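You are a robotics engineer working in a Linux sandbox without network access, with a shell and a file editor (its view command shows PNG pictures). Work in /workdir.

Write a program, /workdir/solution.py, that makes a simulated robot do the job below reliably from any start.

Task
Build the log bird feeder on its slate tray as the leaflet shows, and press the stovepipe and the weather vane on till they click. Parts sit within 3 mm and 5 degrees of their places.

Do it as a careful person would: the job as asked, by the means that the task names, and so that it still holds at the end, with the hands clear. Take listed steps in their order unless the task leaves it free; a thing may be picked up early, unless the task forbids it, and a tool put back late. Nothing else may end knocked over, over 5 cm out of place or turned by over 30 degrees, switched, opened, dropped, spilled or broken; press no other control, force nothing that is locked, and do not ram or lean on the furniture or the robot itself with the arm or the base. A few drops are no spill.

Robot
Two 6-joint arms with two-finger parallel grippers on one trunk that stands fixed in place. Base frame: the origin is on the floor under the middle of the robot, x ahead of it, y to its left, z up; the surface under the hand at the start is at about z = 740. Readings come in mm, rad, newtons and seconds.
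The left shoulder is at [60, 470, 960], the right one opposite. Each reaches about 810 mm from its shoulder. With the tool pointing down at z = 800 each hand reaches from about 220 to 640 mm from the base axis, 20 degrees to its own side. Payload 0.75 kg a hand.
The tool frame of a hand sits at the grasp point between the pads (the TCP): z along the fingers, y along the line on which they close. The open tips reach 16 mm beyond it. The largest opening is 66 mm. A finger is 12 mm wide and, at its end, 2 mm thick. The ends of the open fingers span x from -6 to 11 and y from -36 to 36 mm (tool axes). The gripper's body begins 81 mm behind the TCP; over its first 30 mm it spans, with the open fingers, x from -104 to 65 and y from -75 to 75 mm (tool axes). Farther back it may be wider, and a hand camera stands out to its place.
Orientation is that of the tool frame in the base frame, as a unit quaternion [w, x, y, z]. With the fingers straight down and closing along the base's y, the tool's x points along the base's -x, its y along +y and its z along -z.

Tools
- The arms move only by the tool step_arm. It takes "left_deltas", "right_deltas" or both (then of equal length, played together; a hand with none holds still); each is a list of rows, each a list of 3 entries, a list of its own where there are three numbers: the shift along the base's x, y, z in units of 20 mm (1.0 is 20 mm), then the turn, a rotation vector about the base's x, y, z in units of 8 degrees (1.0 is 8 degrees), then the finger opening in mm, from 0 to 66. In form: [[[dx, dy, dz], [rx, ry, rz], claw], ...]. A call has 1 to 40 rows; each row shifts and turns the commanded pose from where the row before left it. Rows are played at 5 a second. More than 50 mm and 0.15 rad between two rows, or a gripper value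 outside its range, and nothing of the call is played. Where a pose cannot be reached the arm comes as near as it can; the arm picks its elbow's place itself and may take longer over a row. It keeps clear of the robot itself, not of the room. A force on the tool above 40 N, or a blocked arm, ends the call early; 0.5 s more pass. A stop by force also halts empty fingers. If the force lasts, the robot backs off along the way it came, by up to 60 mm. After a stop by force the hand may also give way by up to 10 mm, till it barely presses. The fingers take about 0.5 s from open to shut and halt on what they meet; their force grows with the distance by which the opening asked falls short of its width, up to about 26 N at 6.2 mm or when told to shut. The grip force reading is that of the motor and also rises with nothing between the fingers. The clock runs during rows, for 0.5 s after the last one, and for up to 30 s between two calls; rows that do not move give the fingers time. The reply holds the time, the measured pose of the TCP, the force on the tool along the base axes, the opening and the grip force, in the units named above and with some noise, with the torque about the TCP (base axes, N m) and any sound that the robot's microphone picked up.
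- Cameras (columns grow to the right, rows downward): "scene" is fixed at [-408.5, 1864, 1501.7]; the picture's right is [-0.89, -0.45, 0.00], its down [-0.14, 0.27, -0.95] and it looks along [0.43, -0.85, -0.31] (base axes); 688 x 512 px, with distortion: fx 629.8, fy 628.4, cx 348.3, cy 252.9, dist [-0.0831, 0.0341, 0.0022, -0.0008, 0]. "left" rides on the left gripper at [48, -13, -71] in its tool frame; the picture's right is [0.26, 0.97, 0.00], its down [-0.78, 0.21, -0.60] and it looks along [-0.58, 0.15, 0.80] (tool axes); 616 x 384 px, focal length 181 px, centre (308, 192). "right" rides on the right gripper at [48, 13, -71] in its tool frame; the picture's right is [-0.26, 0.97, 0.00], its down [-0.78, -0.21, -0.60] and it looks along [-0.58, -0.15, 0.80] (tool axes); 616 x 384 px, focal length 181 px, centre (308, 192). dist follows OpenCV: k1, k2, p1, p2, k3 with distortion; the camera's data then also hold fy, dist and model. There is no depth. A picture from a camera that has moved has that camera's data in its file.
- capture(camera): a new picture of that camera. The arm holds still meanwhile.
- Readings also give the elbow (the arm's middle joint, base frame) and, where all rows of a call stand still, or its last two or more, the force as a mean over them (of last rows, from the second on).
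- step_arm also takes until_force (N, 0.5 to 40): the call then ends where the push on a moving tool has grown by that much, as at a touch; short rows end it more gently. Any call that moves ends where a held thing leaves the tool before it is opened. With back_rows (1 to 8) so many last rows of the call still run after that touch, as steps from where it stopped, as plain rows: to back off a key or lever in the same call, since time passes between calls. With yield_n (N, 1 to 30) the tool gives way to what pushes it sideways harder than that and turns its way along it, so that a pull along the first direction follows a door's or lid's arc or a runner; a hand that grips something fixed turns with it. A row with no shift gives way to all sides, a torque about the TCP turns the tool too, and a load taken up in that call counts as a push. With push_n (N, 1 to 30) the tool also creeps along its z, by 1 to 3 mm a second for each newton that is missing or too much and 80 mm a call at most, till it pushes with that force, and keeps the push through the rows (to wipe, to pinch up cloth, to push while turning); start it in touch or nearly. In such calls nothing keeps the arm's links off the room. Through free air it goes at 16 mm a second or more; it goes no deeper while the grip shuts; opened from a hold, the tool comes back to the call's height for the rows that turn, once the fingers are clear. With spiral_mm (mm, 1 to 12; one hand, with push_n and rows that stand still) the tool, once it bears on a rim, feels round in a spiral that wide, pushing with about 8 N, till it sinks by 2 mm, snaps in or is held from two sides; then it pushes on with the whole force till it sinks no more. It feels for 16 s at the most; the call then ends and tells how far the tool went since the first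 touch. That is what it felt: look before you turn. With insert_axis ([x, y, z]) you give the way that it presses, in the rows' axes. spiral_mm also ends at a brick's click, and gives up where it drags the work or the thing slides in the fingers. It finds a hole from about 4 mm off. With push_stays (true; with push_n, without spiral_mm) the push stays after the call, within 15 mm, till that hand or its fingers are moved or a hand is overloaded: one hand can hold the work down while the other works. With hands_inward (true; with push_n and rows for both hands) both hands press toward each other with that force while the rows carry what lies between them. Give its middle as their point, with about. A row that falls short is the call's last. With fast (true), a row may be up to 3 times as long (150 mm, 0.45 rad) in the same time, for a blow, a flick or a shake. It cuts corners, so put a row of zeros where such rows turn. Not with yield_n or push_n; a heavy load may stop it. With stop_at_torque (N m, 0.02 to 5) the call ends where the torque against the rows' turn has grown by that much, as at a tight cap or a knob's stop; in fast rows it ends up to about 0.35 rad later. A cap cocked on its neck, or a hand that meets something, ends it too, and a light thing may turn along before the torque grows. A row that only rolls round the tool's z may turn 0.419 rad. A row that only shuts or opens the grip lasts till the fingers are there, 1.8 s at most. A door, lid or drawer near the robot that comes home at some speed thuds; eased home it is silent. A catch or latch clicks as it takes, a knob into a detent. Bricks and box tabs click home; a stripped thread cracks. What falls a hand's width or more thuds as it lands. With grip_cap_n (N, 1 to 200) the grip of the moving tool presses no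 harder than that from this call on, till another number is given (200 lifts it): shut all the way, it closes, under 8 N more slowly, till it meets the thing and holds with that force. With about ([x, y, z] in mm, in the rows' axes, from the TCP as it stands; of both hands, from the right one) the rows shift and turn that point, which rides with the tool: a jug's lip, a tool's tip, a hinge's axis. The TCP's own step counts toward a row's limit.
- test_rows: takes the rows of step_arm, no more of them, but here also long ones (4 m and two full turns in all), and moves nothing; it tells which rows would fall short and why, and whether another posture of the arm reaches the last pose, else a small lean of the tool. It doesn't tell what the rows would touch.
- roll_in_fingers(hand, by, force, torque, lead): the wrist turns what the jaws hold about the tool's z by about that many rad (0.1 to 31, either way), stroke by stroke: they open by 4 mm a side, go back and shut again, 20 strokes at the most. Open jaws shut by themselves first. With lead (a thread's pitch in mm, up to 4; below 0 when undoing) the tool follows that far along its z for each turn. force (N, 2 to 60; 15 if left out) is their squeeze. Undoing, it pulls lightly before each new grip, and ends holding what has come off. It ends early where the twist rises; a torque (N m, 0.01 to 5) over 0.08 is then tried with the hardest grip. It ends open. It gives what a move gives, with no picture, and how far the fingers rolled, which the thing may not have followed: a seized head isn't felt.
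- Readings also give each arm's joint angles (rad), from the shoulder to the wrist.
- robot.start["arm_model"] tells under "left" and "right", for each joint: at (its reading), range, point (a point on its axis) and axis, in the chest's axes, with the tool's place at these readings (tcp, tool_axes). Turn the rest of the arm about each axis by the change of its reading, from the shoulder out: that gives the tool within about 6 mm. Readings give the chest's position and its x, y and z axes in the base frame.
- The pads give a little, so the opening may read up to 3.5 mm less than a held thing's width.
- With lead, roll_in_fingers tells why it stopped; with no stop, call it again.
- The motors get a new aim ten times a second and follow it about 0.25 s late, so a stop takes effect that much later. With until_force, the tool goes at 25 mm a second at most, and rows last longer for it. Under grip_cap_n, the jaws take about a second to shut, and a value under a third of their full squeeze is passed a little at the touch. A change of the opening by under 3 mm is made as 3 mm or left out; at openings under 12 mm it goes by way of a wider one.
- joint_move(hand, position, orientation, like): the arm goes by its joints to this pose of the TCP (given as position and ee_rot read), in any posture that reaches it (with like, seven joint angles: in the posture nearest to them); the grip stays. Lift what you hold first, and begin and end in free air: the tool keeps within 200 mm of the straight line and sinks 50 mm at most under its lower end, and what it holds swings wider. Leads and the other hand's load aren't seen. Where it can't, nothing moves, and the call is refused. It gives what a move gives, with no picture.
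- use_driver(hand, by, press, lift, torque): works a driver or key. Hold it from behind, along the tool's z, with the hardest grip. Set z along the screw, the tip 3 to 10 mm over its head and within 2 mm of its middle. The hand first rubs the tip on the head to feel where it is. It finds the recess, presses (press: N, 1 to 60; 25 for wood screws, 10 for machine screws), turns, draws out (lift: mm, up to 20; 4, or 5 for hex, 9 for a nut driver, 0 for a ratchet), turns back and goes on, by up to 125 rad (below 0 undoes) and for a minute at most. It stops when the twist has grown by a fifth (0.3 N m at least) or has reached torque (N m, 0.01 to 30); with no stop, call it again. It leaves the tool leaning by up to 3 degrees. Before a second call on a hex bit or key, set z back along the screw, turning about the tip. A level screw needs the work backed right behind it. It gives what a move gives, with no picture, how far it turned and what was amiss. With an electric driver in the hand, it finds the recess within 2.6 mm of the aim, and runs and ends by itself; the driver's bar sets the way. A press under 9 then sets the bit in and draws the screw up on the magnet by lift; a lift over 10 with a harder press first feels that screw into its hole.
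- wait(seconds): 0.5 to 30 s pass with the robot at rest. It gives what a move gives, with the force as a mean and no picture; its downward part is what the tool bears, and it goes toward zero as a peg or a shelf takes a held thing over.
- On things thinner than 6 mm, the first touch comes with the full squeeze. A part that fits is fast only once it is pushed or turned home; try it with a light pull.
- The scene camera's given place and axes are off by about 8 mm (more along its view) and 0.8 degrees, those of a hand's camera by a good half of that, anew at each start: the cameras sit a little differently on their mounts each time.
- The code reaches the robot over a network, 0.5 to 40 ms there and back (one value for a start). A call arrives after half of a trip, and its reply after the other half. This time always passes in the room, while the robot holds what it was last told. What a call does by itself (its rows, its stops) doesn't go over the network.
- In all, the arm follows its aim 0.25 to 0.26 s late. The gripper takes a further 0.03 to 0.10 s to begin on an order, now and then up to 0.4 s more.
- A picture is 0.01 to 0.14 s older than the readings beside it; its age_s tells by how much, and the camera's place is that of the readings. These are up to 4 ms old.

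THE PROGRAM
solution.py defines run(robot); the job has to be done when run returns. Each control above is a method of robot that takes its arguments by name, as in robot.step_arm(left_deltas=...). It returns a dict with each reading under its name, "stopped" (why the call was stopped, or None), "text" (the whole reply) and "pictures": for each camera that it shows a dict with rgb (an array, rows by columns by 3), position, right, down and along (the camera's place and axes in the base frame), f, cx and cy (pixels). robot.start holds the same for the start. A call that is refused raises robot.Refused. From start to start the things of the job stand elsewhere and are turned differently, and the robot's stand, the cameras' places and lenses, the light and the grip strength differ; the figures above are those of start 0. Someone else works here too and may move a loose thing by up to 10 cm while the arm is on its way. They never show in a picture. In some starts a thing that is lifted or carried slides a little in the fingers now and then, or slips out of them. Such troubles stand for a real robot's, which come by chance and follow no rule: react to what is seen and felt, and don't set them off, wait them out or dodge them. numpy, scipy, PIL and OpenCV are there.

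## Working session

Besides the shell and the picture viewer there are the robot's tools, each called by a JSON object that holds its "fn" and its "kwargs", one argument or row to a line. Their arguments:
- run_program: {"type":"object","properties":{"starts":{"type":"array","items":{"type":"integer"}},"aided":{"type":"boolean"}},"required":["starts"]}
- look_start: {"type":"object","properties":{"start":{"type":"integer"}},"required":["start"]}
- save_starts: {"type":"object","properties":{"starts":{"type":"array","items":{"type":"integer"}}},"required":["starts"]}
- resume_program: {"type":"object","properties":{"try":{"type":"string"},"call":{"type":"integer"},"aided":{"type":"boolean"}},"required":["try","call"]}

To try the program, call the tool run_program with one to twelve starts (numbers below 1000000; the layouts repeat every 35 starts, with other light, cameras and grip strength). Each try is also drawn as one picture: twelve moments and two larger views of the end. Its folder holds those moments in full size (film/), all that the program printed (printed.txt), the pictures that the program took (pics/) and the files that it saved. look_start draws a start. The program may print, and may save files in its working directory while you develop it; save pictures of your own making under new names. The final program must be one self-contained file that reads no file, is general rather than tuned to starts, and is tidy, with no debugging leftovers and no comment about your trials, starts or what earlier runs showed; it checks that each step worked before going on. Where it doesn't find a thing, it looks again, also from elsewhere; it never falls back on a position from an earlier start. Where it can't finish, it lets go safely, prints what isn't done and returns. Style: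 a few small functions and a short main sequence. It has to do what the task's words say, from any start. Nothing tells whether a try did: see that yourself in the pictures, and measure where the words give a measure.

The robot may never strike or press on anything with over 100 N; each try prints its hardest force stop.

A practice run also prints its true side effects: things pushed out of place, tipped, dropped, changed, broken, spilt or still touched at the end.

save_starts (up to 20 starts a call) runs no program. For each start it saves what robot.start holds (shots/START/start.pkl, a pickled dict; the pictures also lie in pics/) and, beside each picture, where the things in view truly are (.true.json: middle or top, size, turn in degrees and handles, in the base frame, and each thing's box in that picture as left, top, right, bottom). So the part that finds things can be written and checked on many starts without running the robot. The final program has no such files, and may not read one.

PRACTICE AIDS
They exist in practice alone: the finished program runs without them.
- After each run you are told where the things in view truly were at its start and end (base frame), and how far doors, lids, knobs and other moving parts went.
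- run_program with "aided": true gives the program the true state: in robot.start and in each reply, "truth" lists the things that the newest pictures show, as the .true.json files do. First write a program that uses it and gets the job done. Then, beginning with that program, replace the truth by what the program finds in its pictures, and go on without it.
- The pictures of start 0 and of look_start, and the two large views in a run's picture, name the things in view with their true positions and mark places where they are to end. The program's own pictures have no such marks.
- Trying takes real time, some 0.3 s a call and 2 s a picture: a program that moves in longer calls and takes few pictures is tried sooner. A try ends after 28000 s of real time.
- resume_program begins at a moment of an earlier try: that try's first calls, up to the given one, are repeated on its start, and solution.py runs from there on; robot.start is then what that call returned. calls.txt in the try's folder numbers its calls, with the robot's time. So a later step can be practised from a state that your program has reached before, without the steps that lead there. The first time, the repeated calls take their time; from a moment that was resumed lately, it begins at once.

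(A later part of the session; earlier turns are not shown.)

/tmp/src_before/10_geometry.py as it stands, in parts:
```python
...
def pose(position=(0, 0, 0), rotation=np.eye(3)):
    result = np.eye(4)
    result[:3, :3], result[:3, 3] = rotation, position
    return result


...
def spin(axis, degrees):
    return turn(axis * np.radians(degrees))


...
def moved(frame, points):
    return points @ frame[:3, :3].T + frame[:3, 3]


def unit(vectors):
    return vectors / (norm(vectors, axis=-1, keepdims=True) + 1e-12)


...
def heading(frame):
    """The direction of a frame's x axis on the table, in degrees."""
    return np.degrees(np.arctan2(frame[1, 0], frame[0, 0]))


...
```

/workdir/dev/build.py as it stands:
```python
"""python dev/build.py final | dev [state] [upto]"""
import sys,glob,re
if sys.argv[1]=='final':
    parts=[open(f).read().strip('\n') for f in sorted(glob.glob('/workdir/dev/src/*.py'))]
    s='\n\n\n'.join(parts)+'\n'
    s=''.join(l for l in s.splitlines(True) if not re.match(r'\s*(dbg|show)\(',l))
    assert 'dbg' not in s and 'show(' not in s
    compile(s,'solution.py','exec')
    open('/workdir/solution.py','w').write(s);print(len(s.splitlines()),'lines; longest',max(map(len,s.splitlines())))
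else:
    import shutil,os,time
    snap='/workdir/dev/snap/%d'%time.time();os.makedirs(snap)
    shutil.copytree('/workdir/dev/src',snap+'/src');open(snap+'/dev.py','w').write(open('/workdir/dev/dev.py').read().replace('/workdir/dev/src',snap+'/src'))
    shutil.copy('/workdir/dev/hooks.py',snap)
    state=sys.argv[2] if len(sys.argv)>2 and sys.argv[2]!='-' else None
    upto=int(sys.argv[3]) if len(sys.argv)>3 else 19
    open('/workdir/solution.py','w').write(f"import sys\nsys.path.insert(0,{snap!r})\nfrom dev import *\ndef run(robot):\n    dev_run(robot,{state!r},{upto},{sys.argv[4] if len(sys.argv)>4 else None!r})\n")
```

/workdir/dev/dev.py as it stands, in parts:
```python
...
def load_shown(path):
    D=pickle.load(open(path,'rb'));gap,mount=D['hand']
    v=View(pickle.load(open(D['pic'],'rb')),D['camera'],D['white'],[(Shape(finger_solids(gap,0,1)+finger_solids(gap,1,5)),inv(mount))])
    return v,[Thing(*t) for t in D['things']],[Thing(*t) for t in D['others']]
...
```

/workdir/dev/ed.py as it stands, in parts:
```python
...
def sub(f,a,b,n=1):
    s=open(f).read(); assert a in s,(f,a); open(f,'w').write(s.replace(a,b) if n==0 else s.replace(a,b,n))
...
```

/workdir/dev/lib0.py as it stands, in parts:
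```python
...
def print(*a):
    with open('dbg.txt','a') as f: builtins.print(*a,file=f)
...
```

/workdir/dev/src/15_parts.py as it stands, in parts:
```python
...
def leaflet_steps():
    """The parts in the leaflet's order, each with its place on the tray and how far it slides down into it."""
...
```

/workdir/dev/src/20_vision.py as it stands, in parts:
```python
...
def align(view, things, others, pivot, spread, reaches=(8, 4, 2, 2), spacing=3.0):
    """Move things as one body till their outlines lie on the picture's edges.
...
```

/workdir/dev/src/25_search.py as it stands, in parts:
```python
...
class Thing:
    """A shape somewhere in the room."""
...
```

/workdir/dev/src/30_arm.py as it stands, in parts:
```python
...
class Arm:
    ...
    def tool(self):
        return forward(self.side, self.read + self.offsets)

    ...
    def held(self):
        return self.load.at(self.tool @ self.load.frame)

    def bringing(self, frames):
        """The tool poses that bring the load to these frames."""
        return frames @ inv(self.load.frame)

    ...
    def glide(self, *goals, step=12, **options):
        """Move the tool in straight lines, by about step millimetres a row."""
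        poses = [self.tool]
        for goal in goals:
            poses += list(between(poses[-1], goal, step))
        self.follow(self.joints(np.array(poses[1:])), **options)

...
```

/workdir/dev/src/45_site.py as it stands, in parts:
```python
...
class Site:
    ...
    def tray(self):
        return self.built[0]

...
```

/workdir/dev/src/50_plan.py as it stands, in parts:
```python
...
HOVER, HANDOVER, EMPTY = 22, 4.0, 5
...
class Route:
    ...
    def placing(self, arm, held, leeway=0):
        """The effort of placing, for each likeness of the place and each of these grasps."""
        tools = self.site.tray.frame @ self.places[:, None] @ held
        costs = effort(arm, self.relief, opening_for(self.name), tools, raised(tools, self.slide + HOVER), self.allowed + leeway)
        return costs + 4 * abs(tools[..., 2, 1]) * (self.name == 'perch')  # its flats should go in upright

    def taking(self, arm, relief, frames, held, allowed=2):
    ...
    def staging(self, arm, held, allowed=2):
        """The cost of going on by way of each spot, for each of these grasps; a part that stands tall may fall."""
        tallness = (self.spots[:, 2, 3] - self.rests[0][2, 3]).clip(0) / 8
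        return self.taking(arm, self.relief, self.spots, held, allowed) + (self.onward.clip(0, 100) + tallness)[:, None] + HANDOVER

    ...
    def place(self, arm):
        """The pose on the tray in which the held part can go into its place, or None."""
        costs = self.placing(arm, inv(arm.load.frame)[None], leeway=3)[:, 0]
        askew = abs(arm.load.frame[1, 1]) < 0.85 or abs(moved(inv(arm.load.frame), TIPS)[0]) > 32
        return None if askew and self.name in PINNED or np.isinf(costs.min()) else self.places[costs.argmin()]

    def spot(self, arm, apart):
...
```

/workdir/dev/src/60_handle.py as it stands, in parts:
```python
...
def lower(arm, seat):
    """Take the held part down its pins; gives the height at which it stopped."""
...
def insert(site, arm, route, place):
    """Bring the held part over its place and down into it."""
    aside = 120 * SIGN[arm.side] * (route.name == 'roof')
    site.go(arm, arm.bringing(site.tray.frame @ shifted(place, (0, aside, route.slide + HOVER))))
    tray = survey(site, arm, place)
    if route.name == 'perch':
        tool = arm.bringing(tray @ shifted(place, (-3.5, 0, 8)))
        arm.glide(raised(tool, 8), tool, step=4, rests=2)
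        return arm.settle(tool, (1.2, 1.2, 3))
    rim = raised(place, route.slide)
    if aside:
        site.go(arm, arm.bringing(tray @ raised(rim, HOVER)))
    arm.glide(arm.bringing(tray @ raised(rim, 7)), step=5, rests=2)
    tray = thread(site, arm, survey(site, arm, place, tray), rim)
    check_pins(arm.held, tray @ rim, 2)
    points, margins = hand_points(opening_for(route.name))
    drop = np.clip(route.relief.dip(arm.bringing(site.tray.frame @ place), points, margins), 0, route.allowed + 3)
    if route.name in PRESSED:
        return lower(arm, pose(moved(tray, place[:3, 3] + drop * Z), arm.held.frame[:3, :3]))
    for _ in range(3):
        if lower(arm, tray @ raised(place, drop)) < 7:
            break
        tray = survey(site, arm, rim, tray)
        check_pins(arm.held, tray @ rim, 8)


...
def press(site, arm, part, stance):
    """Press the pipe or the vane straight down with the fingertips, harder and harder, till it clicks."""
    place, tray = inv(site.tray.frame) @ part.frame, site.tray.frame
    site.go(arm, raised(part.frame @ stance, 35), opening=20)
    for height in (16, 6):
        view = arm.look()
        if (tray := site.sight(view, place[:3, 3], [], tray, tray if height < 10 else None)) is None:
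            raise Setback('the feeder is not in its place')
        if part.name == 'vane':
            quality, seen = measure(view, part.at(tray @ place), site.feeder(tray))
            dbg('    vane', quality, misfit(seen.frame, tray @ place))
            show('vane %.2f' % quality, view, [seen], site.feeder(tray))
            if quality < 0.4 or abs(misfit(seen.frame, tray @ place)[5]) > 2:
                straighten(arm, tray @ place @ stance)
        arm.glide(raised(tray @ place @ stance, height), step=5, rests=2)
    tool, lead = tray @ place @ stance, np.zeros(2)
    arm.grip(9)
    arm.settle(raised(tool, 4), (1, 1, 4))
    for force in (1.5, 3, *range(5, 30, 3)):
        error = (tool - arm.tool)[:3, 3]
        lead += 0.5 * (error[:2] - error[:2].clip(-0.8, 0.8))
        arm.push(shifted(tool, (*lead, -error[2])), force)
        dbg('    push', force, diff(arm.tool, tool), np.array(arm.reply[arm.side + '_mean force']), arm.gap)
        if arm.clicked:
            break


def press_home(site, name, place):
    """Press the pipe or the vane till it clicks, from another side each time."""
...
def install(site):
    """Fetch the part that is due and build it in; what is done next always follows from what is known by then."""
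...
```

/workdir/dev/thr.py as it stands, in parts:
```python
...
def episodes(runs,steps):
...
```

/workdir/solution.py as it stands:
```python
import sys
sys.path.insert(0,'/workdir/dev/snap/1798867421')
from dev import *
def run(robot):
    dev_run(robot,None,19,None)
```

View /tmp/a.png

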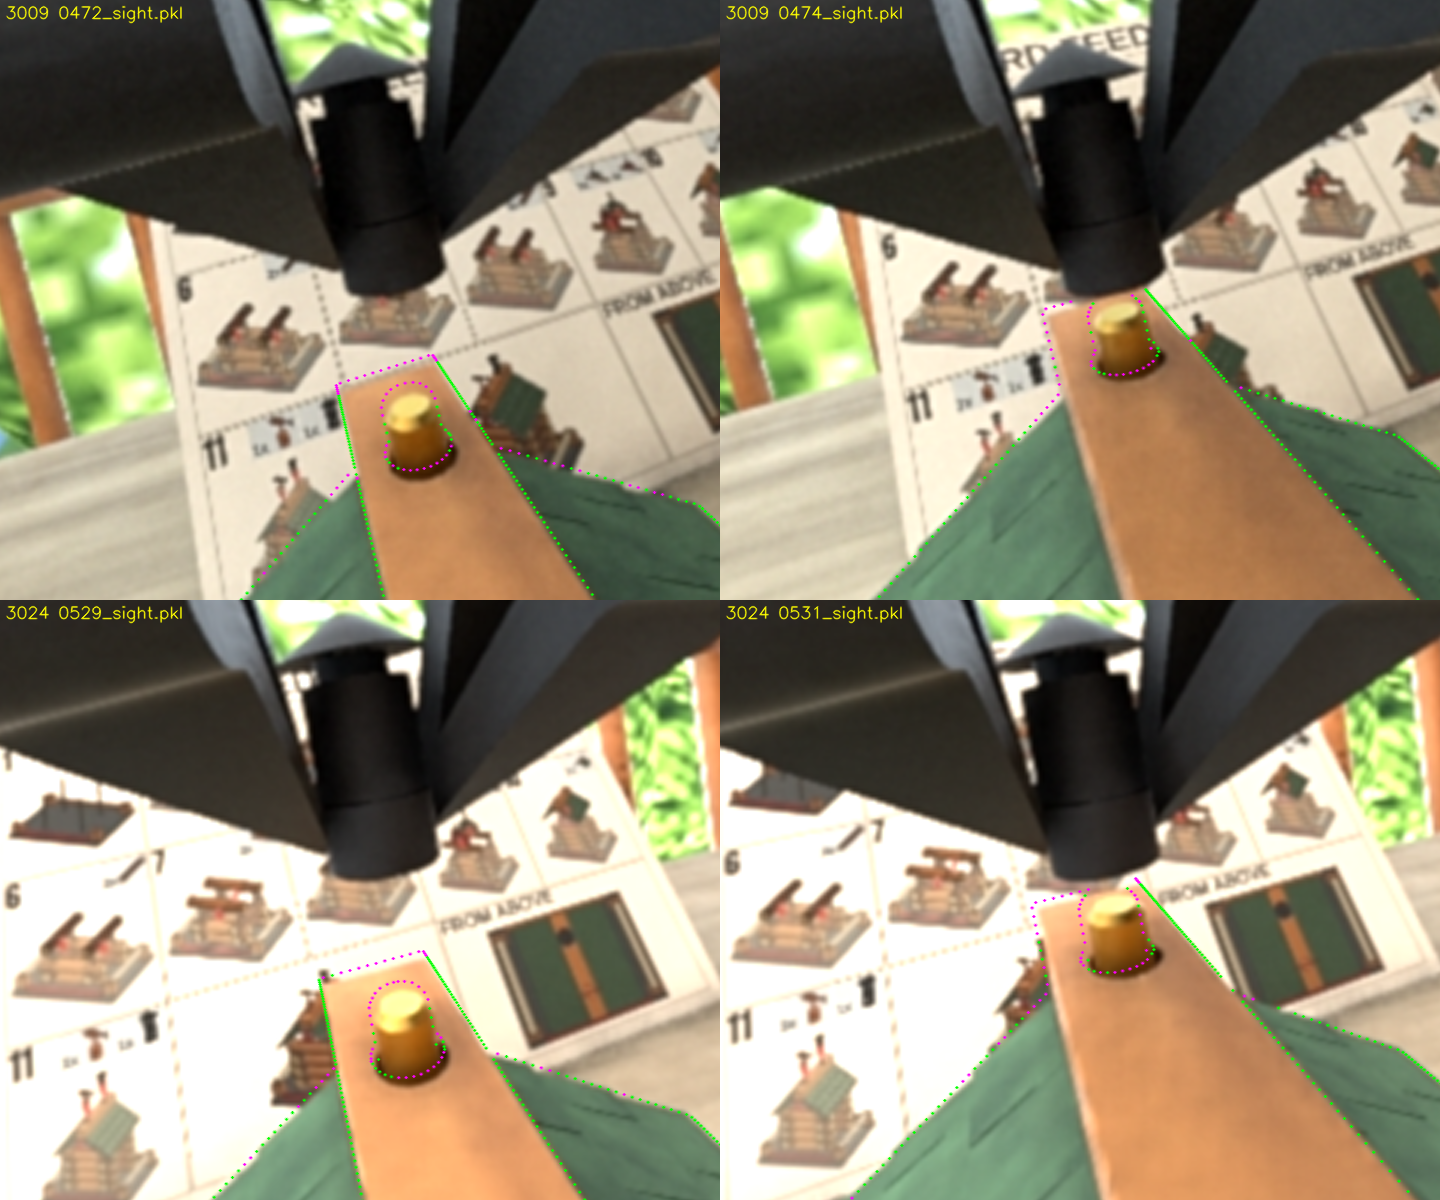

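```bash
cd /workdir; ls runs | cut -c1-3 | uniq -c | tr '\n' ' '; du -sh runs; cat > /tmp/v2.py <<'E'
import sys; sys.path.insert(0,'/workdir/dev')
from thr import *
E=[e for e in episodes(['038','039','040','042','043','044'],(17,18)) if e[5] is not None and not ('3009' in e[0] and e[1]==17) and abs(e[5][0])<7]
pickle.dump(E,open('/tmp/E.pkl','wb'))
V={'cur':(3,3,.25,.25,.25,.7),'z':(3,3,2,.25,.25,.7),'zt':(3,3,2,1,1,1)}
R={k:[] for k in V}
for d,step,cur,n,z,t in E:
    v,T,O=load_shown(cur[-1][0]);P=O[-1];place=STEPS[step][1]
    pin=T[0].frame@place
    ray=unit(pin[:3,3]+10*Z-v.camera[:3,3]);h=unit(ray*(1,1,0));l=np.cross(Z,h)
    s=f'{d[14:]} {P.name} n{n} el {np.degrees(np.arcsin(-ray[2])):.0f} az {np.degrees(np.arctan2(h[1],h[0])):.0f}'
    for k,sp in V.items():
        m,f=align(v,T,O,pin,sp,(12,8,4,2,2))
        e=(P.frame-m@pin)[:3,3];R[k].append((step,e@h,e@l));s+=f' | {f:.2f} {e@h:5.1f} {e@l:4.1f} {e[2]:4.1f}'
    print(s)
for k in V:
    r=np.array(R[k])
    for st in (17,18): print(k,st,r[r[:,0]==st,1:].mean(0),r[r[:,0]==st,1:].std(0))
E
python /tmp/v2.py
```

```text
      1 002       1 004       1 005       1 006       1 008       1 009       3 010       3 011       1 012       1 013       1 014       1 015       2 016       8 017       1 018       1 019       4 020       1 021       2 022       2 023       1 024       1 025       1 026       1 027       1 028       4 029       1 030       1 031       1 032       6 033       4 034       4 035       2 036       8 037       8 038       8 039      12 040       4 041       8 042       8 043       8 044 18G	runs
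038_start18 pipe n2 el 49 az 101 | 0.73   1.8 -0.0  0.2 | 0.76   1.6  0.1  0.8 | 0.70  -0.5 -1.7  2.2
038_start18 vane n1 el 84 az -177 | 0.80   1.4  0.2  2.4 | 0.81   1.4  0.2  2.3 | 0.80   1.4  0.3  2.3
038_start19 pipe n7 el 68 az 17 | 0.94   1.4 -0.6  2.3 | 0.93   1.3 -0.6  2.2 | 1.00   1.1 -0.5  2.1
038_start19 vane n1 el 53 az 83 | 0.74  -0.1  0.9  2.7 | 0.73  -0.2  0.9  3.0 | 0.74  -0.2  1.2  2.8
038_start22 pipe n18 el 15 az -11 | 0.55   6.4 -0.7  0.3 | 0.55   6.4 -0.7  0.2 | 0.73   4.9 -0.7  0.9
038_start22 pipe n21 el 14 az -11 | 0.69   6.0 -0.4  1.0 | 0.67   6.0 -0.4  0.9 | 0.71   5.4 -0.5  0.4
038_start22 pipe n20 el 11 az -11 | 0.69   3.5 -0.4  3.6 | 0.78   3.1 -0.5  4.2 | 0.80   3.1 -0.4  4.2
038_start22 vane n2 el 49 az 89 | 0.78   1.4 -0.7  2.0 | 0.80   1.2 -0.8  2.5 | 0.80   1.2 -0.7  2.5
038_start23 pipe n15 el 17 az 5 | 0.59   5.1  1.2  0.9 | 0.56   5.1  1.2  0.8 | 0.88   7.5 -0.5  0.9
038_start23 pipe n8 el 16 az 20 | 0.92  -0.2  0.5  2.4 | 0.92  -0.1  0.5  2.4 | 0.92  -0.0  0.4  2.3
038_start23 vane n4 el 83 az 174 | 0.63  -1.1 -0.7  2.7 | 0.63  -1.1 -0.7  2.7 | 0.63  -1.1 -0.7  2.7
038_start24 pipe n2 el 64 az 114 | 0.85   1.8  0.4  0.7 | 0.85   1.8  0.4  0.8 | 0.83   1.8  0.4  0.8
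038_start24 vane n1 el 81 az 169 | 0.63   1.0 -0.1  2.3 | 0.62   1.0 -0.1  2.3 | 0.62   1.0 -0.1  2.2
038_start25 pipe n8 el 13 az 1 | 0.61   2.0  1.1  3.1 | 0.60   1.9  1.1  3.3 | 0.58   2.8  1.0  2.7
038_start25 vane n3 el 85 az 164 | 0.63   1.1  0.4  2.8 | 0.61   0.9  0.3  3.1 | 0.71   0.8  0.3  3.5
038_start27 pipe n7 el 12 az 6 | 0.74   7.2  1.3  0.0 | 0.74   7.2  1.4 -0.0 | 0.86   6.7  0.6 -0.8
038_start27 pipe n2 el 13 az 5 | 0.80   1.0  0.4  2.1 | 0.81   0.8  0.3  2.4 | 0.74   2.6  0.0  0.2
038_start27 vane n1 el 85 az 180 | 0.67   0.3 -0.6  1.8 | 0.76   0.0 -0.6  2.8 | 0.75  -0.1 -0.6  2.8
038_start29 pipe n20 el 10 az 9 | 0.40   1.7  1.6  1.1 | 0.39   2.3  1.6  0.4 | 0.40   2.4  1.8  0.2
038_start29 vane n3 el 15 az 85 | 0.90   0.3  1.4  3.0 | 0.89   0.3  1.4  3.0 | 0.88   0.4  1.6  3.0
039_start31 pipe n2 el 63 az 105 | 0.84   1.6 -0.2  2.4 | 0.80   1.6 -0.2  2.4 | 0.81   1.6 -0.4  2.4
039_start31 vane n3 el 50 az -81 | 0.62  -0.1 -1.5  1.8 | 0.62  -0.1 -1.5  1.7 | 0.71   0.6 -1.7  0.5
039_start32 pipe n1 el 12 az 6 | 0.76   2.8  0.6  1.2 | 0.84   2.5  0.5  1.9 | 0.77   4.9 -0.1 -0.2
039_start32 vane n3 el 84 az 146 | 0.69   1.6  1.0  4.3 | 0.69   1.6  1.0  4.3 | 0.70   1.6  1.0  4.3
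039_start6 pipe n1 el 63 az 36 | 0.94  -0.3 -0.2  5.3 | 0.92  -0.3 -0.3  5.5 | 0.95   0.0 -0.5  5.7
039_start6 vane n4 el 82 az -178 | 0.60  -1.2 -0.0  2.7 | 0.62  -1.1 -0.1  2.9 | 0.62  -1.1 -0.1  2.9
039_start64 pipe n11 el 15 az 5 | 0.67  -1.6  0.4  3.9 | 0.68  -1.1  0.3  3.9 | 0.61   0.8  0.6  1.0
039_start64 vane n2 el 38 az 83 | 0.72   3.0 -0.1  3.0 | 0.73   3.0 -0.1  2.9 | 0.74   3.3  0.2  2.5
039_start71 pipe n4 el 71 az 51 | 0.78   0.4  0.0 -0.1 | 0.78   0.4  0.0 -0.1 | 0.78   0.4 -0.0 -0.1
039_start71 vane n1 el 81 az 179 | 0.66   0.6 -0.1  2.6 | 0.64   0.5 -0.1  2.5 | 0.72   0.2 -0.1  3.1
039_start9 pipe n5 el 16 az 64 | 0.84   0.8  1.2  3.9 | 0.85   0.8  1.2  4.0 | 0.86   0.8  1.0  4.1
039_start9 vane n1 el 65 az -113 | 0.84  -0.3  0.6  2.2 | 0.83  -0.3  0.6  2.1 | 0.83  -0.2  0.6  2.1
040_start1017 pipe n2 el 59 az 105 | 0.74   1.7  0.2  2.4 | 0.79   1.7  0.2  2.4 | 0.77   1.7  0.2  2.4
040_start1017 vane n3 el 22 az 80 | 0.82  -0.4  1.3  4.6 | 0.85  -0.5  1.3  4.8 | 0.86  -0.5  1.4  4.8
040_start1018 pipe n3 el 59 az 96 | 0.84   1.1  2.3  3.5 | 0.87   0.9  2.0  3.9 | 0.82   0.9  2.3  4.0
040_start1018 vane n4 el 82 az -151 | 0.78  -1.5  0.6  2.8 | 0.78  -1.5  0.6  2.8 | 0.78  -1.5  0.6  2.8
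040_start34 pipe n17 el 15 az -10 | 0.48  -6.9 -2.6  3.2 | 0.42  -5.9 -2.6  2.7 | 0.53  -6.2 -2.7  2.6
040_start34 pipe n10 el 16 az -11 | 0.45   2.1 -2.0  1.0 | 0.50   2.1 -2.0  1.2 | 0.50   2.2 -2.0  1.2
040_start34 vane n5 el 61 az 69 | 0.66   0.4  1.0  1.5 | 0.74   0.4  0.9  2.5 | 0.76   0.3  0.8  2.7
042_start2000 pipe n3 el 58 az 97 | 0.84   0.9  1.5  3.7 | 0.84   0.9  1.5  3.8 | 0.85   0.9  1.4  3.8
042_start2000 vane n4 el 85 az 174 | 0.85  -1.5 -0.6  2.2 | 0.85  -1.4 -0.6  2.2 | 0.82  -1.5 -0.6  2.2
042_start2002 pipe n2 el 64 az 21 | 1.10   0.0  1.1  1.1 | 1.10   0.1  1.1  1.2 | 1.10   0.0  1.1  1.2
042_start2002 vane n1 el 79 az -151 | 0.66  -0.2 -0.1  2.8 | 0.66  -0.2 -0.1  2.8 | 0.75  -0.8  0.2  3.6
042_start2008 pipe n6 el 14 az 5 | 0.47   0.7  1.5  1.4 | 0.43   0.8  1.4  1.2 | 0.43   0.8  1.5  1.3
042_start2008 vane n4 el 52 az 93 | 0.71   0.8 -1.3  2.7 | 0.71   0.7 -1.3  3.1 | 0.80   0.7 -1.1  3.0
042_start2010 pipe n7 el 67 az 97 | 0.86   0.9 -0.4 -0.2 | 0.92   0.9 -0.4  0.2 | 0.92   0.9 -0.3  0.4
042_start2010 vane n4 el 59 az 79 | 0.78   0.1 -1.9  2.3 | 0.78   0.1 -2.0  3.1 | 0.77   0.1 -2.0  3.1
042_start2011 pipe n1 el 15 az 69 | 0.83   2.1  0.2  2.1 | 0.81   1.8  0.3  2.3 | 0.86   1.1  0.7  2.7
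042_start2011 vane n2 el 44 az 77 | 0.93   1.8 -0.5  3.2 | 0.85   1.6 -0.6  3.8 | 0.83   1.5 -0.6  3.9
042_start2016 pipe n2 el 67 az 100 | 0.96   0.9  0.0  2.4 | 0.96   0.9  0.0  2.3 | 0.96   0.9  0.0  2.3
042_start2016 vane n1 el 79 az 135 | 0.67   0.7  1.0  2.3 | 0.65   0.7  1.0  2.3 | 0.67   0.7  0.9  2.3
042_start2025 pipe n1 el 64 az 23 | 0.95  -0.0  0.3  2.4 | 0.93  -0.0  0.3  2.1 | 0.94  -0.2  0.4  2.1
042_start2025 vane n1 el 73 az -121 | 0.73  -0.8 -0.7  2.2 | 0.72  -0.8 -0.8  2.4 | 0.73  -0.8 -0.9  2.4
042_start2030 pipe n1 el 66 az 17 | 0.93  -0.3  0.2  0.4 | 0.93  -0.3  0.3  0.2 | 0.98   0.0  0.2  0.0
042_start2030 vane n1 el 80 az -152 | 0.70  -0.5 -0.1  2.1 | 0.68  -0.5 -0.1  2.2 | 0.82  -1.2  0.4  3.0
043_start2001 pipe n4 el 64 az 41 | 0.95   1.3 -0.9  5.7 | 0.95   1.3 -0.9  5.7 | 0.96   1.5 -1.1  5.5
043_start2001 vane n1 el 80 az 160 | 0.67   1.6  1.0  1.8 | 0.69   1.6  1.1  1.9 | 0.68   1.6  1.0  1.9
043_start2003 pipe n10 el 7 az 85 | 0.83   1.5 -1.6  1.4 | 0.84   1.3 -1.5  1.6 | 0.81   1.2 -1.5  1.6
043_start2003 vane n9 el 35 az -78 | 0.66   1.3  0.7  1.7 | 0.69   1.1  0.8  2.2 | 0.67   1.3  0.8  2.0
043_start2004 pipe n7 el 14 az -8 | 0.65   4.8 -0.9  0.6 | 0.63   5.1 -1.0 -0.1 | 0.66   4.7 -0.9  0.0
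043_start2004 vane n3 el 74 az -105 | 0.72   0.5 -1.9  3.3 | 0.71   0.6 -1.9  3.3 | 0.73   0.5 -2.0  3.2
043_start2023 pipe n2 el 68 az 92 | 0.94   1.3  0.4  3.8 | 0.96   1.3  0.4  3.8 | 0.95   1.3  0.3  3.7
043_start2023 vane n1 el 80 az -148 | 0.75  -0.4 -0.3  1.5 | 0.75  -0.5 -0.2  1.4 | 0.75  -0.5 -0.1  1.3
043_start2024 pipe n4 el 14 az 4 | 0.74   5.9  1.1  0.0 | 0.69   6.0  1.1 -0.1 | 0.75   5.3 -0.5 -0.5
043_start2024 vane n1 el 79 az -145 | 0.74   0.5 -0.2  2.9 | 0.76   0.5 -0.3  3.0 | 0.76   0.5 -0.3  3.0
043_start2031 pipe n2 el 64 az 23 | 1.09   0.3  0.0  5.0 | 1.09   0.3  0.0  5.0 | 1.08   0.4  0.0  4.9
043_start2031 vane n1 el 79 az -165 | 0.65   2.5 -0.6  4.5 | 0.65   2.4 -0.5  4.3 | 0.65   2.5 -0.5  4.3
043_start2034 pipe n1 el 63 az 17 | 0.90   0.3  0.5  1.0 | 0.91   0.3  0.5  0.8 | 0.92   0.6  0.5  0.7
043_start2034 vane n1 el 49 az 74 | 0.70   0.2  0.6  1.6 | 0.73  -0.0  0.5  2.2 | 0.74  -0.1  0.6  2.2
044_start3012 pipe n2 el 59 az 106 | 0.91   2.3 -0.5  3.2 | 0.88   2.4 -0.6  3.0 | 0.82   2.4 -0.4  3.5
044_start3012 vane n5 el 24 az 81 | 0.84   1.8  1.7  2.5 | 0.78   1.6  1.6  2.8 | 0.87   2.2  2.0  1.9
044_start3013 pipe n2 el 64 az 16 | 0.90   0.7 -0.6  1.0 | 0.86   0.7 -0.5  0.3 | 1.02   0.3 -0.2 -0.6
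044_start3013 vane n1 el 75 az -110 | 0.86  -0.8 -0.6  5.0 | 0.87  -0.8 -0.7  5.2 | 0.89  -0.8 -0.9  5.2
044_start3020 pipe n10 el 14 az -6 | 0.68   3.7  0.2  1.7 | 0.66   3.7  0.1  1.5 | 0.87   4.6 -0.4 -0.3
044_start3020 vane n3 el 73 az -102 | 0.77   0.8 -1.7  3.4 | 0.69   0.8 -1.7  2.7 | 0.71   0.9 -1.9  2.3
044_start3021 pipe n6 el 13 az 5 | 0.66  -2.5 -0.4  2.3 | 0.67  -2.5 -0.4  2.4 | 0.66  -2.0 -0.4  2.1
044_start3021 vane n2 el 82 az -136 | 0.74   0.2 -1.1  4.2 | 0.80  -0.2 -0.6  5.2 | 0.86  -0.5 -0.2  5.1
044_start3022 pipe n7 el 15 az 5 | 0.48   5.0  1.7  1.9 | 0.48   4.9  1.8  1.6 | 0.82   5.8 -0.1  2.0
044_start3022 pipe n1 el 16 az 5 | 0.55   3.5  1.4  3.3 | 0.56   3.5  1.4  3.0 | 0.92   6.1 -0.1  3.0
044_start3022 vane n1 el 34 az 81 | 0.71   0.5 -0.5  1.7 | 0.70   0.4 -0.5  1.9 | 0.68   0.4 -0.4  1.9
044_start3024 pipe n11 el 15 az -9 | 0.44   0.5 -1.8  3.9 | 0.45   0.7 -1.8  3.6 | 0.48   0.8 -1.8  3.6
044_start3024 vane n1 el 60 az -107 | 0.80   0.1  0.4  2.7 | 0.80   0.1  0.4  2.7 | 0.81   0.1  0.5  2.7
044_start3027 pipe n2 el 64 az 17 | 1.04  -0.8  0.8  2.5 | 1.06  -0.7  0.8  3.2 | 1.09  -0.5  0.7  3.3
044_start3027 vane n1 el 39 az 89 | 0.82   0.8  0.9  5.4 | 0.75   0.6  0.8  5.7 | 0.81   0.6  0.9  5.7
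cur 17 [1.61 0.18] [2.45 1.01]
cur 18 [ 0.42 -0.05] [1.02 0.91]
z 17 [1.63 0.16] [2.37 1.  ]
z 18 [ 0.36 -0.06] [1.   0.91]
zt 17 [ 1.82 -0.06] [2.5  0.98]
zt 18 [ 0.34 -0.  ] [1.08 0.97]
```

```bash
cd /workdir; cat dev/sim.py; cat dev/ed.py; cat dev/sum.sh; cat dev/hooks.py
```

```text
import sys; sys.path.insert(0,'/workdir/dev')
import dev
from dev import *
from multiprocessing import Pool
G=vars(dev)
def fake_arm(side,rng):
    A=Arm.__new__(Arm);A.side=side;A.offsets=np.radians(rng.normal(0,1.0,6));A.mount=nominal_mount(side);A.load=None;A.parked=True;A.gap=66;return A
def one(arg):
    n,seed=arg
    rng=np.random.default_rng([n,seed]);L=[Thing(*t) for t in pickle.load(open(f'/workdir/dev/layout{n}.pkl','rb'))]
    site=Site([fake_arm(s,rng) for s in SIGN],L[0].frame);site.loose=L[1:];out=[];t0=time.time();last=[''];notes=[]
    def dbg(*a):
        if a[0]=='   astray' and len(site.built)==1 and a[4]>a[3]+1 and not out: notes.append(f'{a[1]} {a[3]:.1f}->{a[4]:.1f}')
        if a[0]=='  start': last[0]=a[4][5:]+'/'+a[5][6:]
    G['dbg']=dbg
    def take(site,part,arm,grasp):
        site.tried.append((part.name,arm,grasp));site.loose.remove(part);arm.load=part.at(inv(grasp));out.append((part.name[0] if part.name!='pipe' else 'I') if part.name!='roof' else 'R')
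        if float(last[0].split('/')[0])>8: out.append('['+last[0]+']')
        if seed and float(last[0].split('/')[1])<0: pass
    def set_down(site,arm,spot):
        arm_name=arm.load.name;site.loose.append(arm.load.at(spot));arm.load=None;out.append('^' if abs(spot[2,0])>.9 and 'log' in arm_name else '>')
    def let_go(site,arm): arm.load=None;out.append(' ')
    N=lambda *a:True
    def lose(thing): raise Failure('unreachable %s %s'%(thing.name,thing.heart.round()))
    def drag(site,log,arm,stance,shift):
        s=np.sign(moved(stance,TIPS)[0]);L=log.shape.high[0]-22
        p=moved(log.frame,s*L*X);q=moved(log.frame,-s*0.6*L*X)
        for _ in range(10): p=p+shift/10;q=p+unit(q-p)*1.6*L
        d=unit(p-q)*s;site.loose[site.loose.index(log)]=log.at(pose(p-s*L*d,spin(Z,np.degrees(np.arctan2(d[1],d[0])))));out.append('D%.0f '%norm(shift))
    if len(sys.argv)>1 and seed>=100:
        for name,rot in (('long log',spin(X,90)),('short log',spin(X,90)),('long log',spin(X,45)),('red gable',spin(X,95.3))):
            i=rng.choice([i for i,t in enumerate(site.loose) if t.name==name]);t=site.loose[i];site.loose[i]=t.at(pose(t.heart*(1,1,0),spin(Z,heading(t.frame)))@resting(name,rot))
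    G.update(drag=drag,take=take,set_down=set_down,let_go=let_go,insert=N,inspect=N,seat_perch=N,press_home=N);site.search=lambda names:None;site.lose=lose
    try:
        for name,*_ in leaflet_steps(): install(site)
    except Failure as e: out.append('FAIL '+str(e))
    return f'{n:2d} {time.time()-t0:3.0f}s '+''.join(out)+' | '+', '.join(notes)
if __name__=='__main__':
    ns=[int(a) for a in sys.argv[2:]] or sorted(int(f[19:-4]) for f in glob.glob('/workdir/dev/layout*.pkl'))
    with Pool(2) as p:
        for r in p.imap(one,[(n,int(sys.argv[1])) for n in ns]): print(r,flush=True)
import os
os.chdir('/workdir/dev/src')
def sub(f,a,b,n=1):
    s=open(f).read(); assert a in s,(f,a); open(f,'w').write(s.replace(a,b) if n==0 else s.replace(a,b,n))
def cut(f,a,b,new):
    s=open(f).read(); i=s.index(a); j=s.index(b,i) if b else len(s); open(f,'w').write(s[:i]+new+s[j:])
#!/bin/bash
for d in /workdir/runs/$1_*; do echo "== $(basename $d) snaps $(grep -c 'heard=snap' $d/dbg.txt)"; awk '/^STEP/{s=$2} /SETBACK|FAIL|dragged|lost|stopped|hanging|DROP/{print s,$0} /END/{print} /final/{if($3>q[$2]){q[$2]=$3;l[$2]=$0}} END{for(k in l)print l[k]}' $d/dbg.txt | sed 's/  */ /g' | cut -c1-110 | uniq -c | sed 's/^ *//' | head -${2:-18}; done
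def far(site):
    "tow the farthest log till it can be taken, then take it and set it down"
    R=lambda t:min(norm((t.heart-shoulder(s))[:2]) for s in SIGN)
    for n in range(6):
        try:
            site.search({t.name for t in site.lost})
            log=max((t for t in site.loose if 'log' in t.name),key=R)
            move=route_for(site,log.name,log).start([log],direct=False)
            dbg('FAR',log.name,log.heart,heading(log.frame),R(log),bool(move))
            if n and move: break
            pull=tow(site,log)
            if not pull: dbg('no tow');break
            drag(site,log,*pull)
        except Setback as s:
            dbg('SETBACK',s);recover(site)
def drops(site,p=0.45,most=7):
    "let held parts fall on their way"
    rng=np.random.default_rng(int(abs(site.tray.frame[0,3])*1000));glide=Arm.glide;left=[most];last=[None]
    def g(self,*goals,step=12,**o):
        key=(len(site.built),self.load and self.load.name)
        if self.load and step==30 and left[0] and key!=last[0]:
            last[0]=key
            if rng.random()<p*DROPW.get(self.load.name,1):
                left[0]-=1;glide(self,*goals[:rng.integers(1,len(goals)+1)],step=30,rests=0);dbg('  DROP',self.load.name,self.held.heart)
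                try: self.grip(66)
                finally: self.grip(0)
                raise Setback('injected drop')
        glide(self,*goals,step=step,**o)
    Arm.glide=g
DROPW={'long log':.5,'short log':.5}
```

```bash
cd /workdir; awk '/^STEP 18/{p=1} p' runs/044_start3021/dbg.txt | cut -c1-130 | head -60; for d in runs/04[0234]_*; do awk -v d=${d:5} '/^STEP/{s=$2} s==18&&/threaded/{t=$0} s==18&&/heard=snap/{c=prev} /final vane/{f=f" "$3":"$NF} !/heard/{prev=$1} END{n=split(t,a," ");print d, "thr yaw",a[n], "click after",c, f}' $d/dbg.txt; done
```

```text
STEP 18 vane call 588 t 1824 cpu 109
  start vane [573.2 -370.1 748.1] right cost 15.1 grasp 3.1 staged
    look 0.82 [-0.0 1.0 0.3 0.6 -1.1 0.2]
      settle [1.1 0.3 1.3] 5.20
    gap 15.00 [-0.1 1.5 1.5 0.0 0.1 -0.3]
    load 0.96 [2.1 2.6 -1.4 5.8 -1.3 -2.5]
  stage [546.1 -337.9 748.0] 49.02
    load 0.93 [0.1 -0.0 -0.1 -0.3 0.1 -0.0]
      settle [1.1 0.3 -2.8] 10.60
      settle [-0.0 0.0 -2.7] 11.80
      settle [-0.2 0.1 -2.6] 13.60
  start vane [539.6 -332.0 748.0] right cost 6.2 grasp 1.1 staged
    look 0.93 [-3.2 1.1 -0.8 0.1 -0.1 -0.0]
      settle [3.1 -2.6 -1.4] 17.50
      settle [2.3 -2.8 0.1] 10.50
      settle [1.7 -2.8 0.3] 12.00
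    gap 15.00 [4.2 0.8 1.0 0.2 0.1 -0.0]
    load 0.90 [6.3 0.6 3.2 0.3 -2.9 -0.2]
  stage [461.1 -373.1 740.0] -133.83
    load 0.84 [-0.1 -0.2 -0.0 -0.6 1.2 -0.1]
      settle [-0.1 0.1 -0.6] 15.60
      settle [-0.3 -0.1 0.5] 11.10
  start vane [461.6 -373.0 748.8] right cost 0.9 grasp 0.4 direct
    look 0.81 [0.4 -1.1 0.5 0.0 -0.0 -17.7]
  SETBACK the vane has moved
  start vane [460.5 -372.5 748.9] right cost 1.4 grasp 0.6 direct
    look 0.91 [0.1 -0.2 0.3 0.0 -0.0 -0.0]
      settle [0.8 0.6 2.7] 4.50
      settle [-1.5 -0.2 -1.4] -5.80
    gap 14.60 [-0.9 0.5 -3.5 -0.2 -0.9 0.0]
    load 0.80 [-0.7 0.7 -2.5 0.1 -0.5 0.1]
    load 0.91 [-0.2 -0.2 0.4 0.0 -0.6 -0.2]
    sight 1.03 [-0.1 1.2 -0.1 -0.4 -0.1 -0.1]
    load 0.85 [0.4 -0.0 -0.8 0.5 0.3 0.7]
    sight 0.89 [-0.5 1.2 0.2 -0.3 -0.1 -0.0]
    load 0.80 [-0.4 -0.5 -0.5 1.5 -2.0 0.4]
    sight 0.83 [1.5 1.1 0.0 -0.3 -0.4 -0.3]
      thread 0 [0.0 0.0 -8.0] [-0.2 -3.6 0.6]
      thread 1 [0.1 2.5 -8.0] [0.5 2.0 -6.7]
    load 0.89 [1.2 0.9 -1.0 2.2 -3.1 -5.1]
    sight 0.75 [-1.1 1.9 0.1 -0.3 -0.2 -0.9]
    threaded [0.6 1.0 -5.7 0.3 3.3 6.2]
      [640] heard=snap
      lower [0.5 0.2 1.0 0.6 -0.2 -0.4]
END call 642 t 2007 cpu 120
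    sight 0.77 [-1.1 0.2 0.1 -0.3 0.1 -0.5]
  final roof 0.77 [0.1 0.5 0.1 -0.6 -0.3 -0.1]
  final pipe 0.81 [0.1 -0.4 -0.6 0.0 0.1 -0.0]
  final vane 0.68 [-0.2 -0.1 -0.4 -0.1 0.2 2.9]
    sight 0.74 [-1.3 0.5 0.1 -0.1 0.4 0.1]
  final roof 0.88 [0.2 -0.5 0.1 1.1 -0.6 -0.7]
  final pipe 0.44 [0.0 0.1 -0.3 0.1 0.4 -0.1]
  final vane 0.86 [0.9 0.4 -0.0 -0.6 -0.6 4.7]
040_start1001 thr yaw  click after  
040_start1015 thr yaw  click after  
040_start1017 thr yaw -0.9] click after push  0.88:-1.9] 0.71:-0.6]
040_start1018 thr yaw -1.1] click after push  0.85:0.5] 0.90:1.4]
040_start1020 thr yaw  click after  
040_start1022 thr yaw  click after  
040_start1026 thr yaw  click after  
040_start1030 thr yaw  click after  
040_start1031 thr yaw  click after  
040_start34 thr yaw 0.3] click after push  0.77:-2.8] 0.63:-1.4]
040_start4 thr yaw  click after  
040_start64 thr yaw  click after  
042_start2000 thr yaw -0.4] click after push  0.79:-1.2] 0.80:-0.6]
042_start2002 thr yaw 2.6] click after push  0.84:0.0] 0.81:0.4]
042_start2008 thr yaw -0.8] click after push  0.81:-0.5] 0.84:0.5]
042_start2010 thr yaw -0.8] click after push  0.80:-1.3] 0.77:0.1]
042_start2011 thr yaw 0.3] click after push  0.91:-0.2] 0.82:0.5]
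042_start2016 thr yaw -0.0] click after push  0.86:0.8] 0.87:1.5]
042_start2025 thr yaw -0.6] click after push  0.81:-1.4] 0.81:-0.5]
042_start2030 thr yaw 0.6] click after push  0.89:-0.0] 0.79:0.5]
043_start2001 thr yaw -0.7] click after push  0.87:-1.0] 0.72:0.2]
043_start2003 thr yaw 0.1] click after push  0.84:1.4] 0.78:2.1]
043_start2004 thr yaw -0.5] click after push  0.83:-1.1] 0.87:-0.5]
043_start2023 thr yaw 0.2] click after push  0.76:0.4] 0.81:1.7]
043_start2024 thr yaw -0.1] click after push  0.85:0.4] 0.80:1.5]
043_start2029 thr yaw  click after  
043_start2031 thr yaw 0.3] click after push  0.79:-3.3] 0.77:-2.5]
043_start2034 thr yaw 0.4] click after push  0.66:-1.9] 0.74:-0.4]
044_start3009 thr yaw  click after  
044_start3012 thr yaw -1.8] click after push  0.85:-0.6] 0.66:0.1]
044_start3013 thr yaw 0.1] click after push  0.81:-1.1] 0.78:-0.3]
044_start3020 thr yaw -0.7] click after push  0.90:2.1] 0.78:2.9]
044_start3021 thr yaw 6.2] click after threaded  0.68:2.9] 0.86:4.7]
044_start3022 thr yaw -0.1] click after push  0.85:-0.0] 0.77:0.7]
044_start3024 thr yaw -0.8] click after push  0.84:-0.2] 0.76:0.5]
044_start3027 thr yaw -0.3] click after push  0.91:1.5] 0.72:1.6]
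```

```bash
cd /workdir/dev; cat > e_.py <<'E'
from ed import *
sub('50_plan.py',"""        return costs + 4 * abs(tools[..., 2, 1]) * (self.name == 'perch')  # its flats should go in upright
""","""        if self.name in PRESSED:  # a camera that is nearly level with the pin cannot tell how far off it is
            costs += (55 - (tools @ arm.mount)[..., 2, 3] + (self.site.tray.frame @ self.places[0])[2, 3]).clip(0) / 3
        return costs + 4 * abs(tools[..., 2, 1]) * (self.name == 'perch')  # its flats should go in upright
""")
sub('60_handle.py',"""        return lower(arm, pose(moved(tray, place[:3, 3] + drop * Z), arm.held.frame[:3, :3]))
""","""        rotation = spin(Z, heading(tray @ place) - heading(arm.held.frame)) @ arm.held.frame[:3, :3]
        return arm.glide(arm.bringing(pose(moved(tray, place[:3, 3] + (drop + 2) * Z), rotation)), step=2, rests=2)
""")
sub('60_handle.py',"""        if arm.clicked:
            break


def press_home""","""        if arm.clicked or arm.tool[2, 3] < tool[2, 3] - 9:
            break


def press_home""")
E
python e_.py; cd /workdir; OMP_NUM_THREADS=1 python dev/sim.py 1 | awk '{n=$1; sub(/.* R[^ ]* /,""); print n, $0}' | cut -c1-100; rm -f dbg.txt
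```

```text
0 I v>v  | 
1 I v[18.9/5.3]>v>v  | 
2 I v[14.9/3.1]>v>v  | 
3 I v>v  | 
4 I v[11.9/1.1]>v>v  | 
5 I v>v  | 
6 I v>v  | 
7 I v[8.8/1.9]>v  | 
8 I v[15.9/4.3]>v>v  | 
9 I v>v  | 
10 I v>v  | 
11 I v[13.8/1.7]>v>v  | 
12 I[11.5/4.3]>I v>v  | 
13 I v>v  | 
14 I v[13.6/3.1]>v>v  | 
15 I v[13.8/3.3]>v>v  | 
16 I v[16.1/5.3]>v>v  | 
17 I v[14.3/3.1]>v>v  | 
18 I v>v  | 
19 I v>v  | 
20 I[20.0/10.9] v>v  | 
21 I v[9.8/1.9]>v  | 
22 I v[14.9/4.3]>v>v  | 
23 I[12.2/5.1]>I v>v  | 
24 I v[13.4/2.3]>v>v  | 
25 I v>v  | 
26 I[11.0/4.3]>I v>v  | 
27 I v[14.3/1.9]>v>v  | 
28 I v[8.3/1.9]>v  | 
29 I v>v  | 
30 I v[8.8/1.9]>v  | 
31 I v>v  | 
32 I v[9.4/1.9]>v  | 
33 I v[22.9/8.3]>v>v  | 
34 I v>v  | 
```

```bash
cd /workdir/dev; cat > e_.py <<'E'
from ed import *
sub('50_plan.py',"""        costs = self.placing(arm, inv(arm.load.frame)[None], leeway=3)[:, 0]
        askew = abs(arm.load.frame[1, 1]) < 0.85 or abs(moved(inv(arm.load.frame), TIPS)[0]) > 32
        return None if askew and self.name in PINNED or np.isinf(costs.min()) else self.places[costs.argmin()]
""","""        held = inv(arm.load.frame)
        costs = self.placing(arm, held[None], leeway=3)[:, 0]
        askew = self.name in PINNED and (abs(held[1, 1]) < 0.85 or abs(moved(held, TIPS)[0]) > 32)
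        awkward = self.name in PRESSED and HANDOVER < costs.min() > self.staging(arm, held[None]).min()
        return None if askew or awkward or np.isinf(costs.min()) else self.places[costs.argmin()]
""")
E
python e_.py; cd /workdir; python - <<'E'
s=open('dev/sim.py').read()
s=s.replace("    N=lambda *a:True\n","    N=lambda *a:True\n    def insert(site,arm,route,place):\n        if route.name in PRESSED: out.append('(%.0f)'%((arm.bringing(site.tray.frame@place)@arm.mount)[2,3]-(site.tray.frame@place)[2,3]))\n").replace("insert=N","insert=insert")
s=s.replace("        for name,*_ in leaflet_steps(): install(site)","""        if os.environ.get('LAST'):
            site.built+=[Thing(k,site.tray.frame@p) for k,p,_ in STEPS[:17]];site.loose=[t for t in site.loose if t.name in('leaflet','pipe','vane')]
        while len(site.built)<20: install(site)""")
open('dev/sim.py','w').write(s)
E
LAST=1 OMP_NUM_THREADS=1 python dev/sim.py 1 | cut -c1-100; rm -f dbg.txt
```

```text
 0   3s I(96) v>v(59)  | 
 1   5s I(96) v[18.9/5.3]>v>v(104)  | 
 2   5s I(90) v[14.9/3.1]>v>v(104)  | 
 3   2s I(96) v>v(92)  | 
 4   5s I(97) v[11.9/1.1]>v>v(82)  | 
 5   2s I(81) v>v(104)  | 
 6   2s I(97) v>v(104)  | 
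 7   2s I(96) v[8.8/1.9]>v(104)  | 
 8   4s I(96) v[15.9/4.3]>v>v(104)  | 
 9   2s I(96) v>v(92)  | 
10   2s I(96) v>v(103)  | 
11   5s I(97) v[13.8/1.7]>v>v(104)  | 
12   4s I[11.5/4.3]>I(96) v>v(104)  | 
13   3s I(90) v>v(82)  | 
14   5s I(96) v[13.6/3.1]>v>v(92)  | 
15   5s I(96) v[13.8/3.3]>v>v(92)  | 
16   5s I(97) v[16.1/5.3]>v>v(82)  | 
17   5s I(80) v[14.3/3.1]>v>v(103)  | 
18   2s I(81) v>v(104)  | 
19   2s I(97) v>v(92)  | 
20   3s I[20.0/10.9](102) v>v(103)  | 
21   3s I(96) v[9.8/1.9]>v(82)  | 
22   5s I(96) v[14.9/4.3]>v>v(82)  | 
23   4s I[12.2/5.1]>I(96) v>v(104)  | 
24   5s I(96) v[13.4/2.3]>v>v(104)  | 
25   2s I(97) v>v(104)  | 
26   4s I[11.0/4.3]>I(96) v>v(82)  | 
27   5s I(96) v[14.3/1.9]>v>v(59)  | 
28   2s I(96) v[8.3/1.9]>v(104)  | 
29   2s I(97) v>v(104)  | 
30   3s I(97) v[8.8/1.9]>v(100)  | 
31   2s I(96) v>v(104)  | 
32   2s I(97) v[9.4/1.9]>v(104)  | 
33   4s I(96) v[22.9/8.3]>v>v(59)  | 
34   2s I(96) v>v(92)  | 
```

```bash
cd /workdir; python dev/build.py dev; df -h . | tail -1
```

```text
/dev/vda        252G   20G   63G  24% /
```

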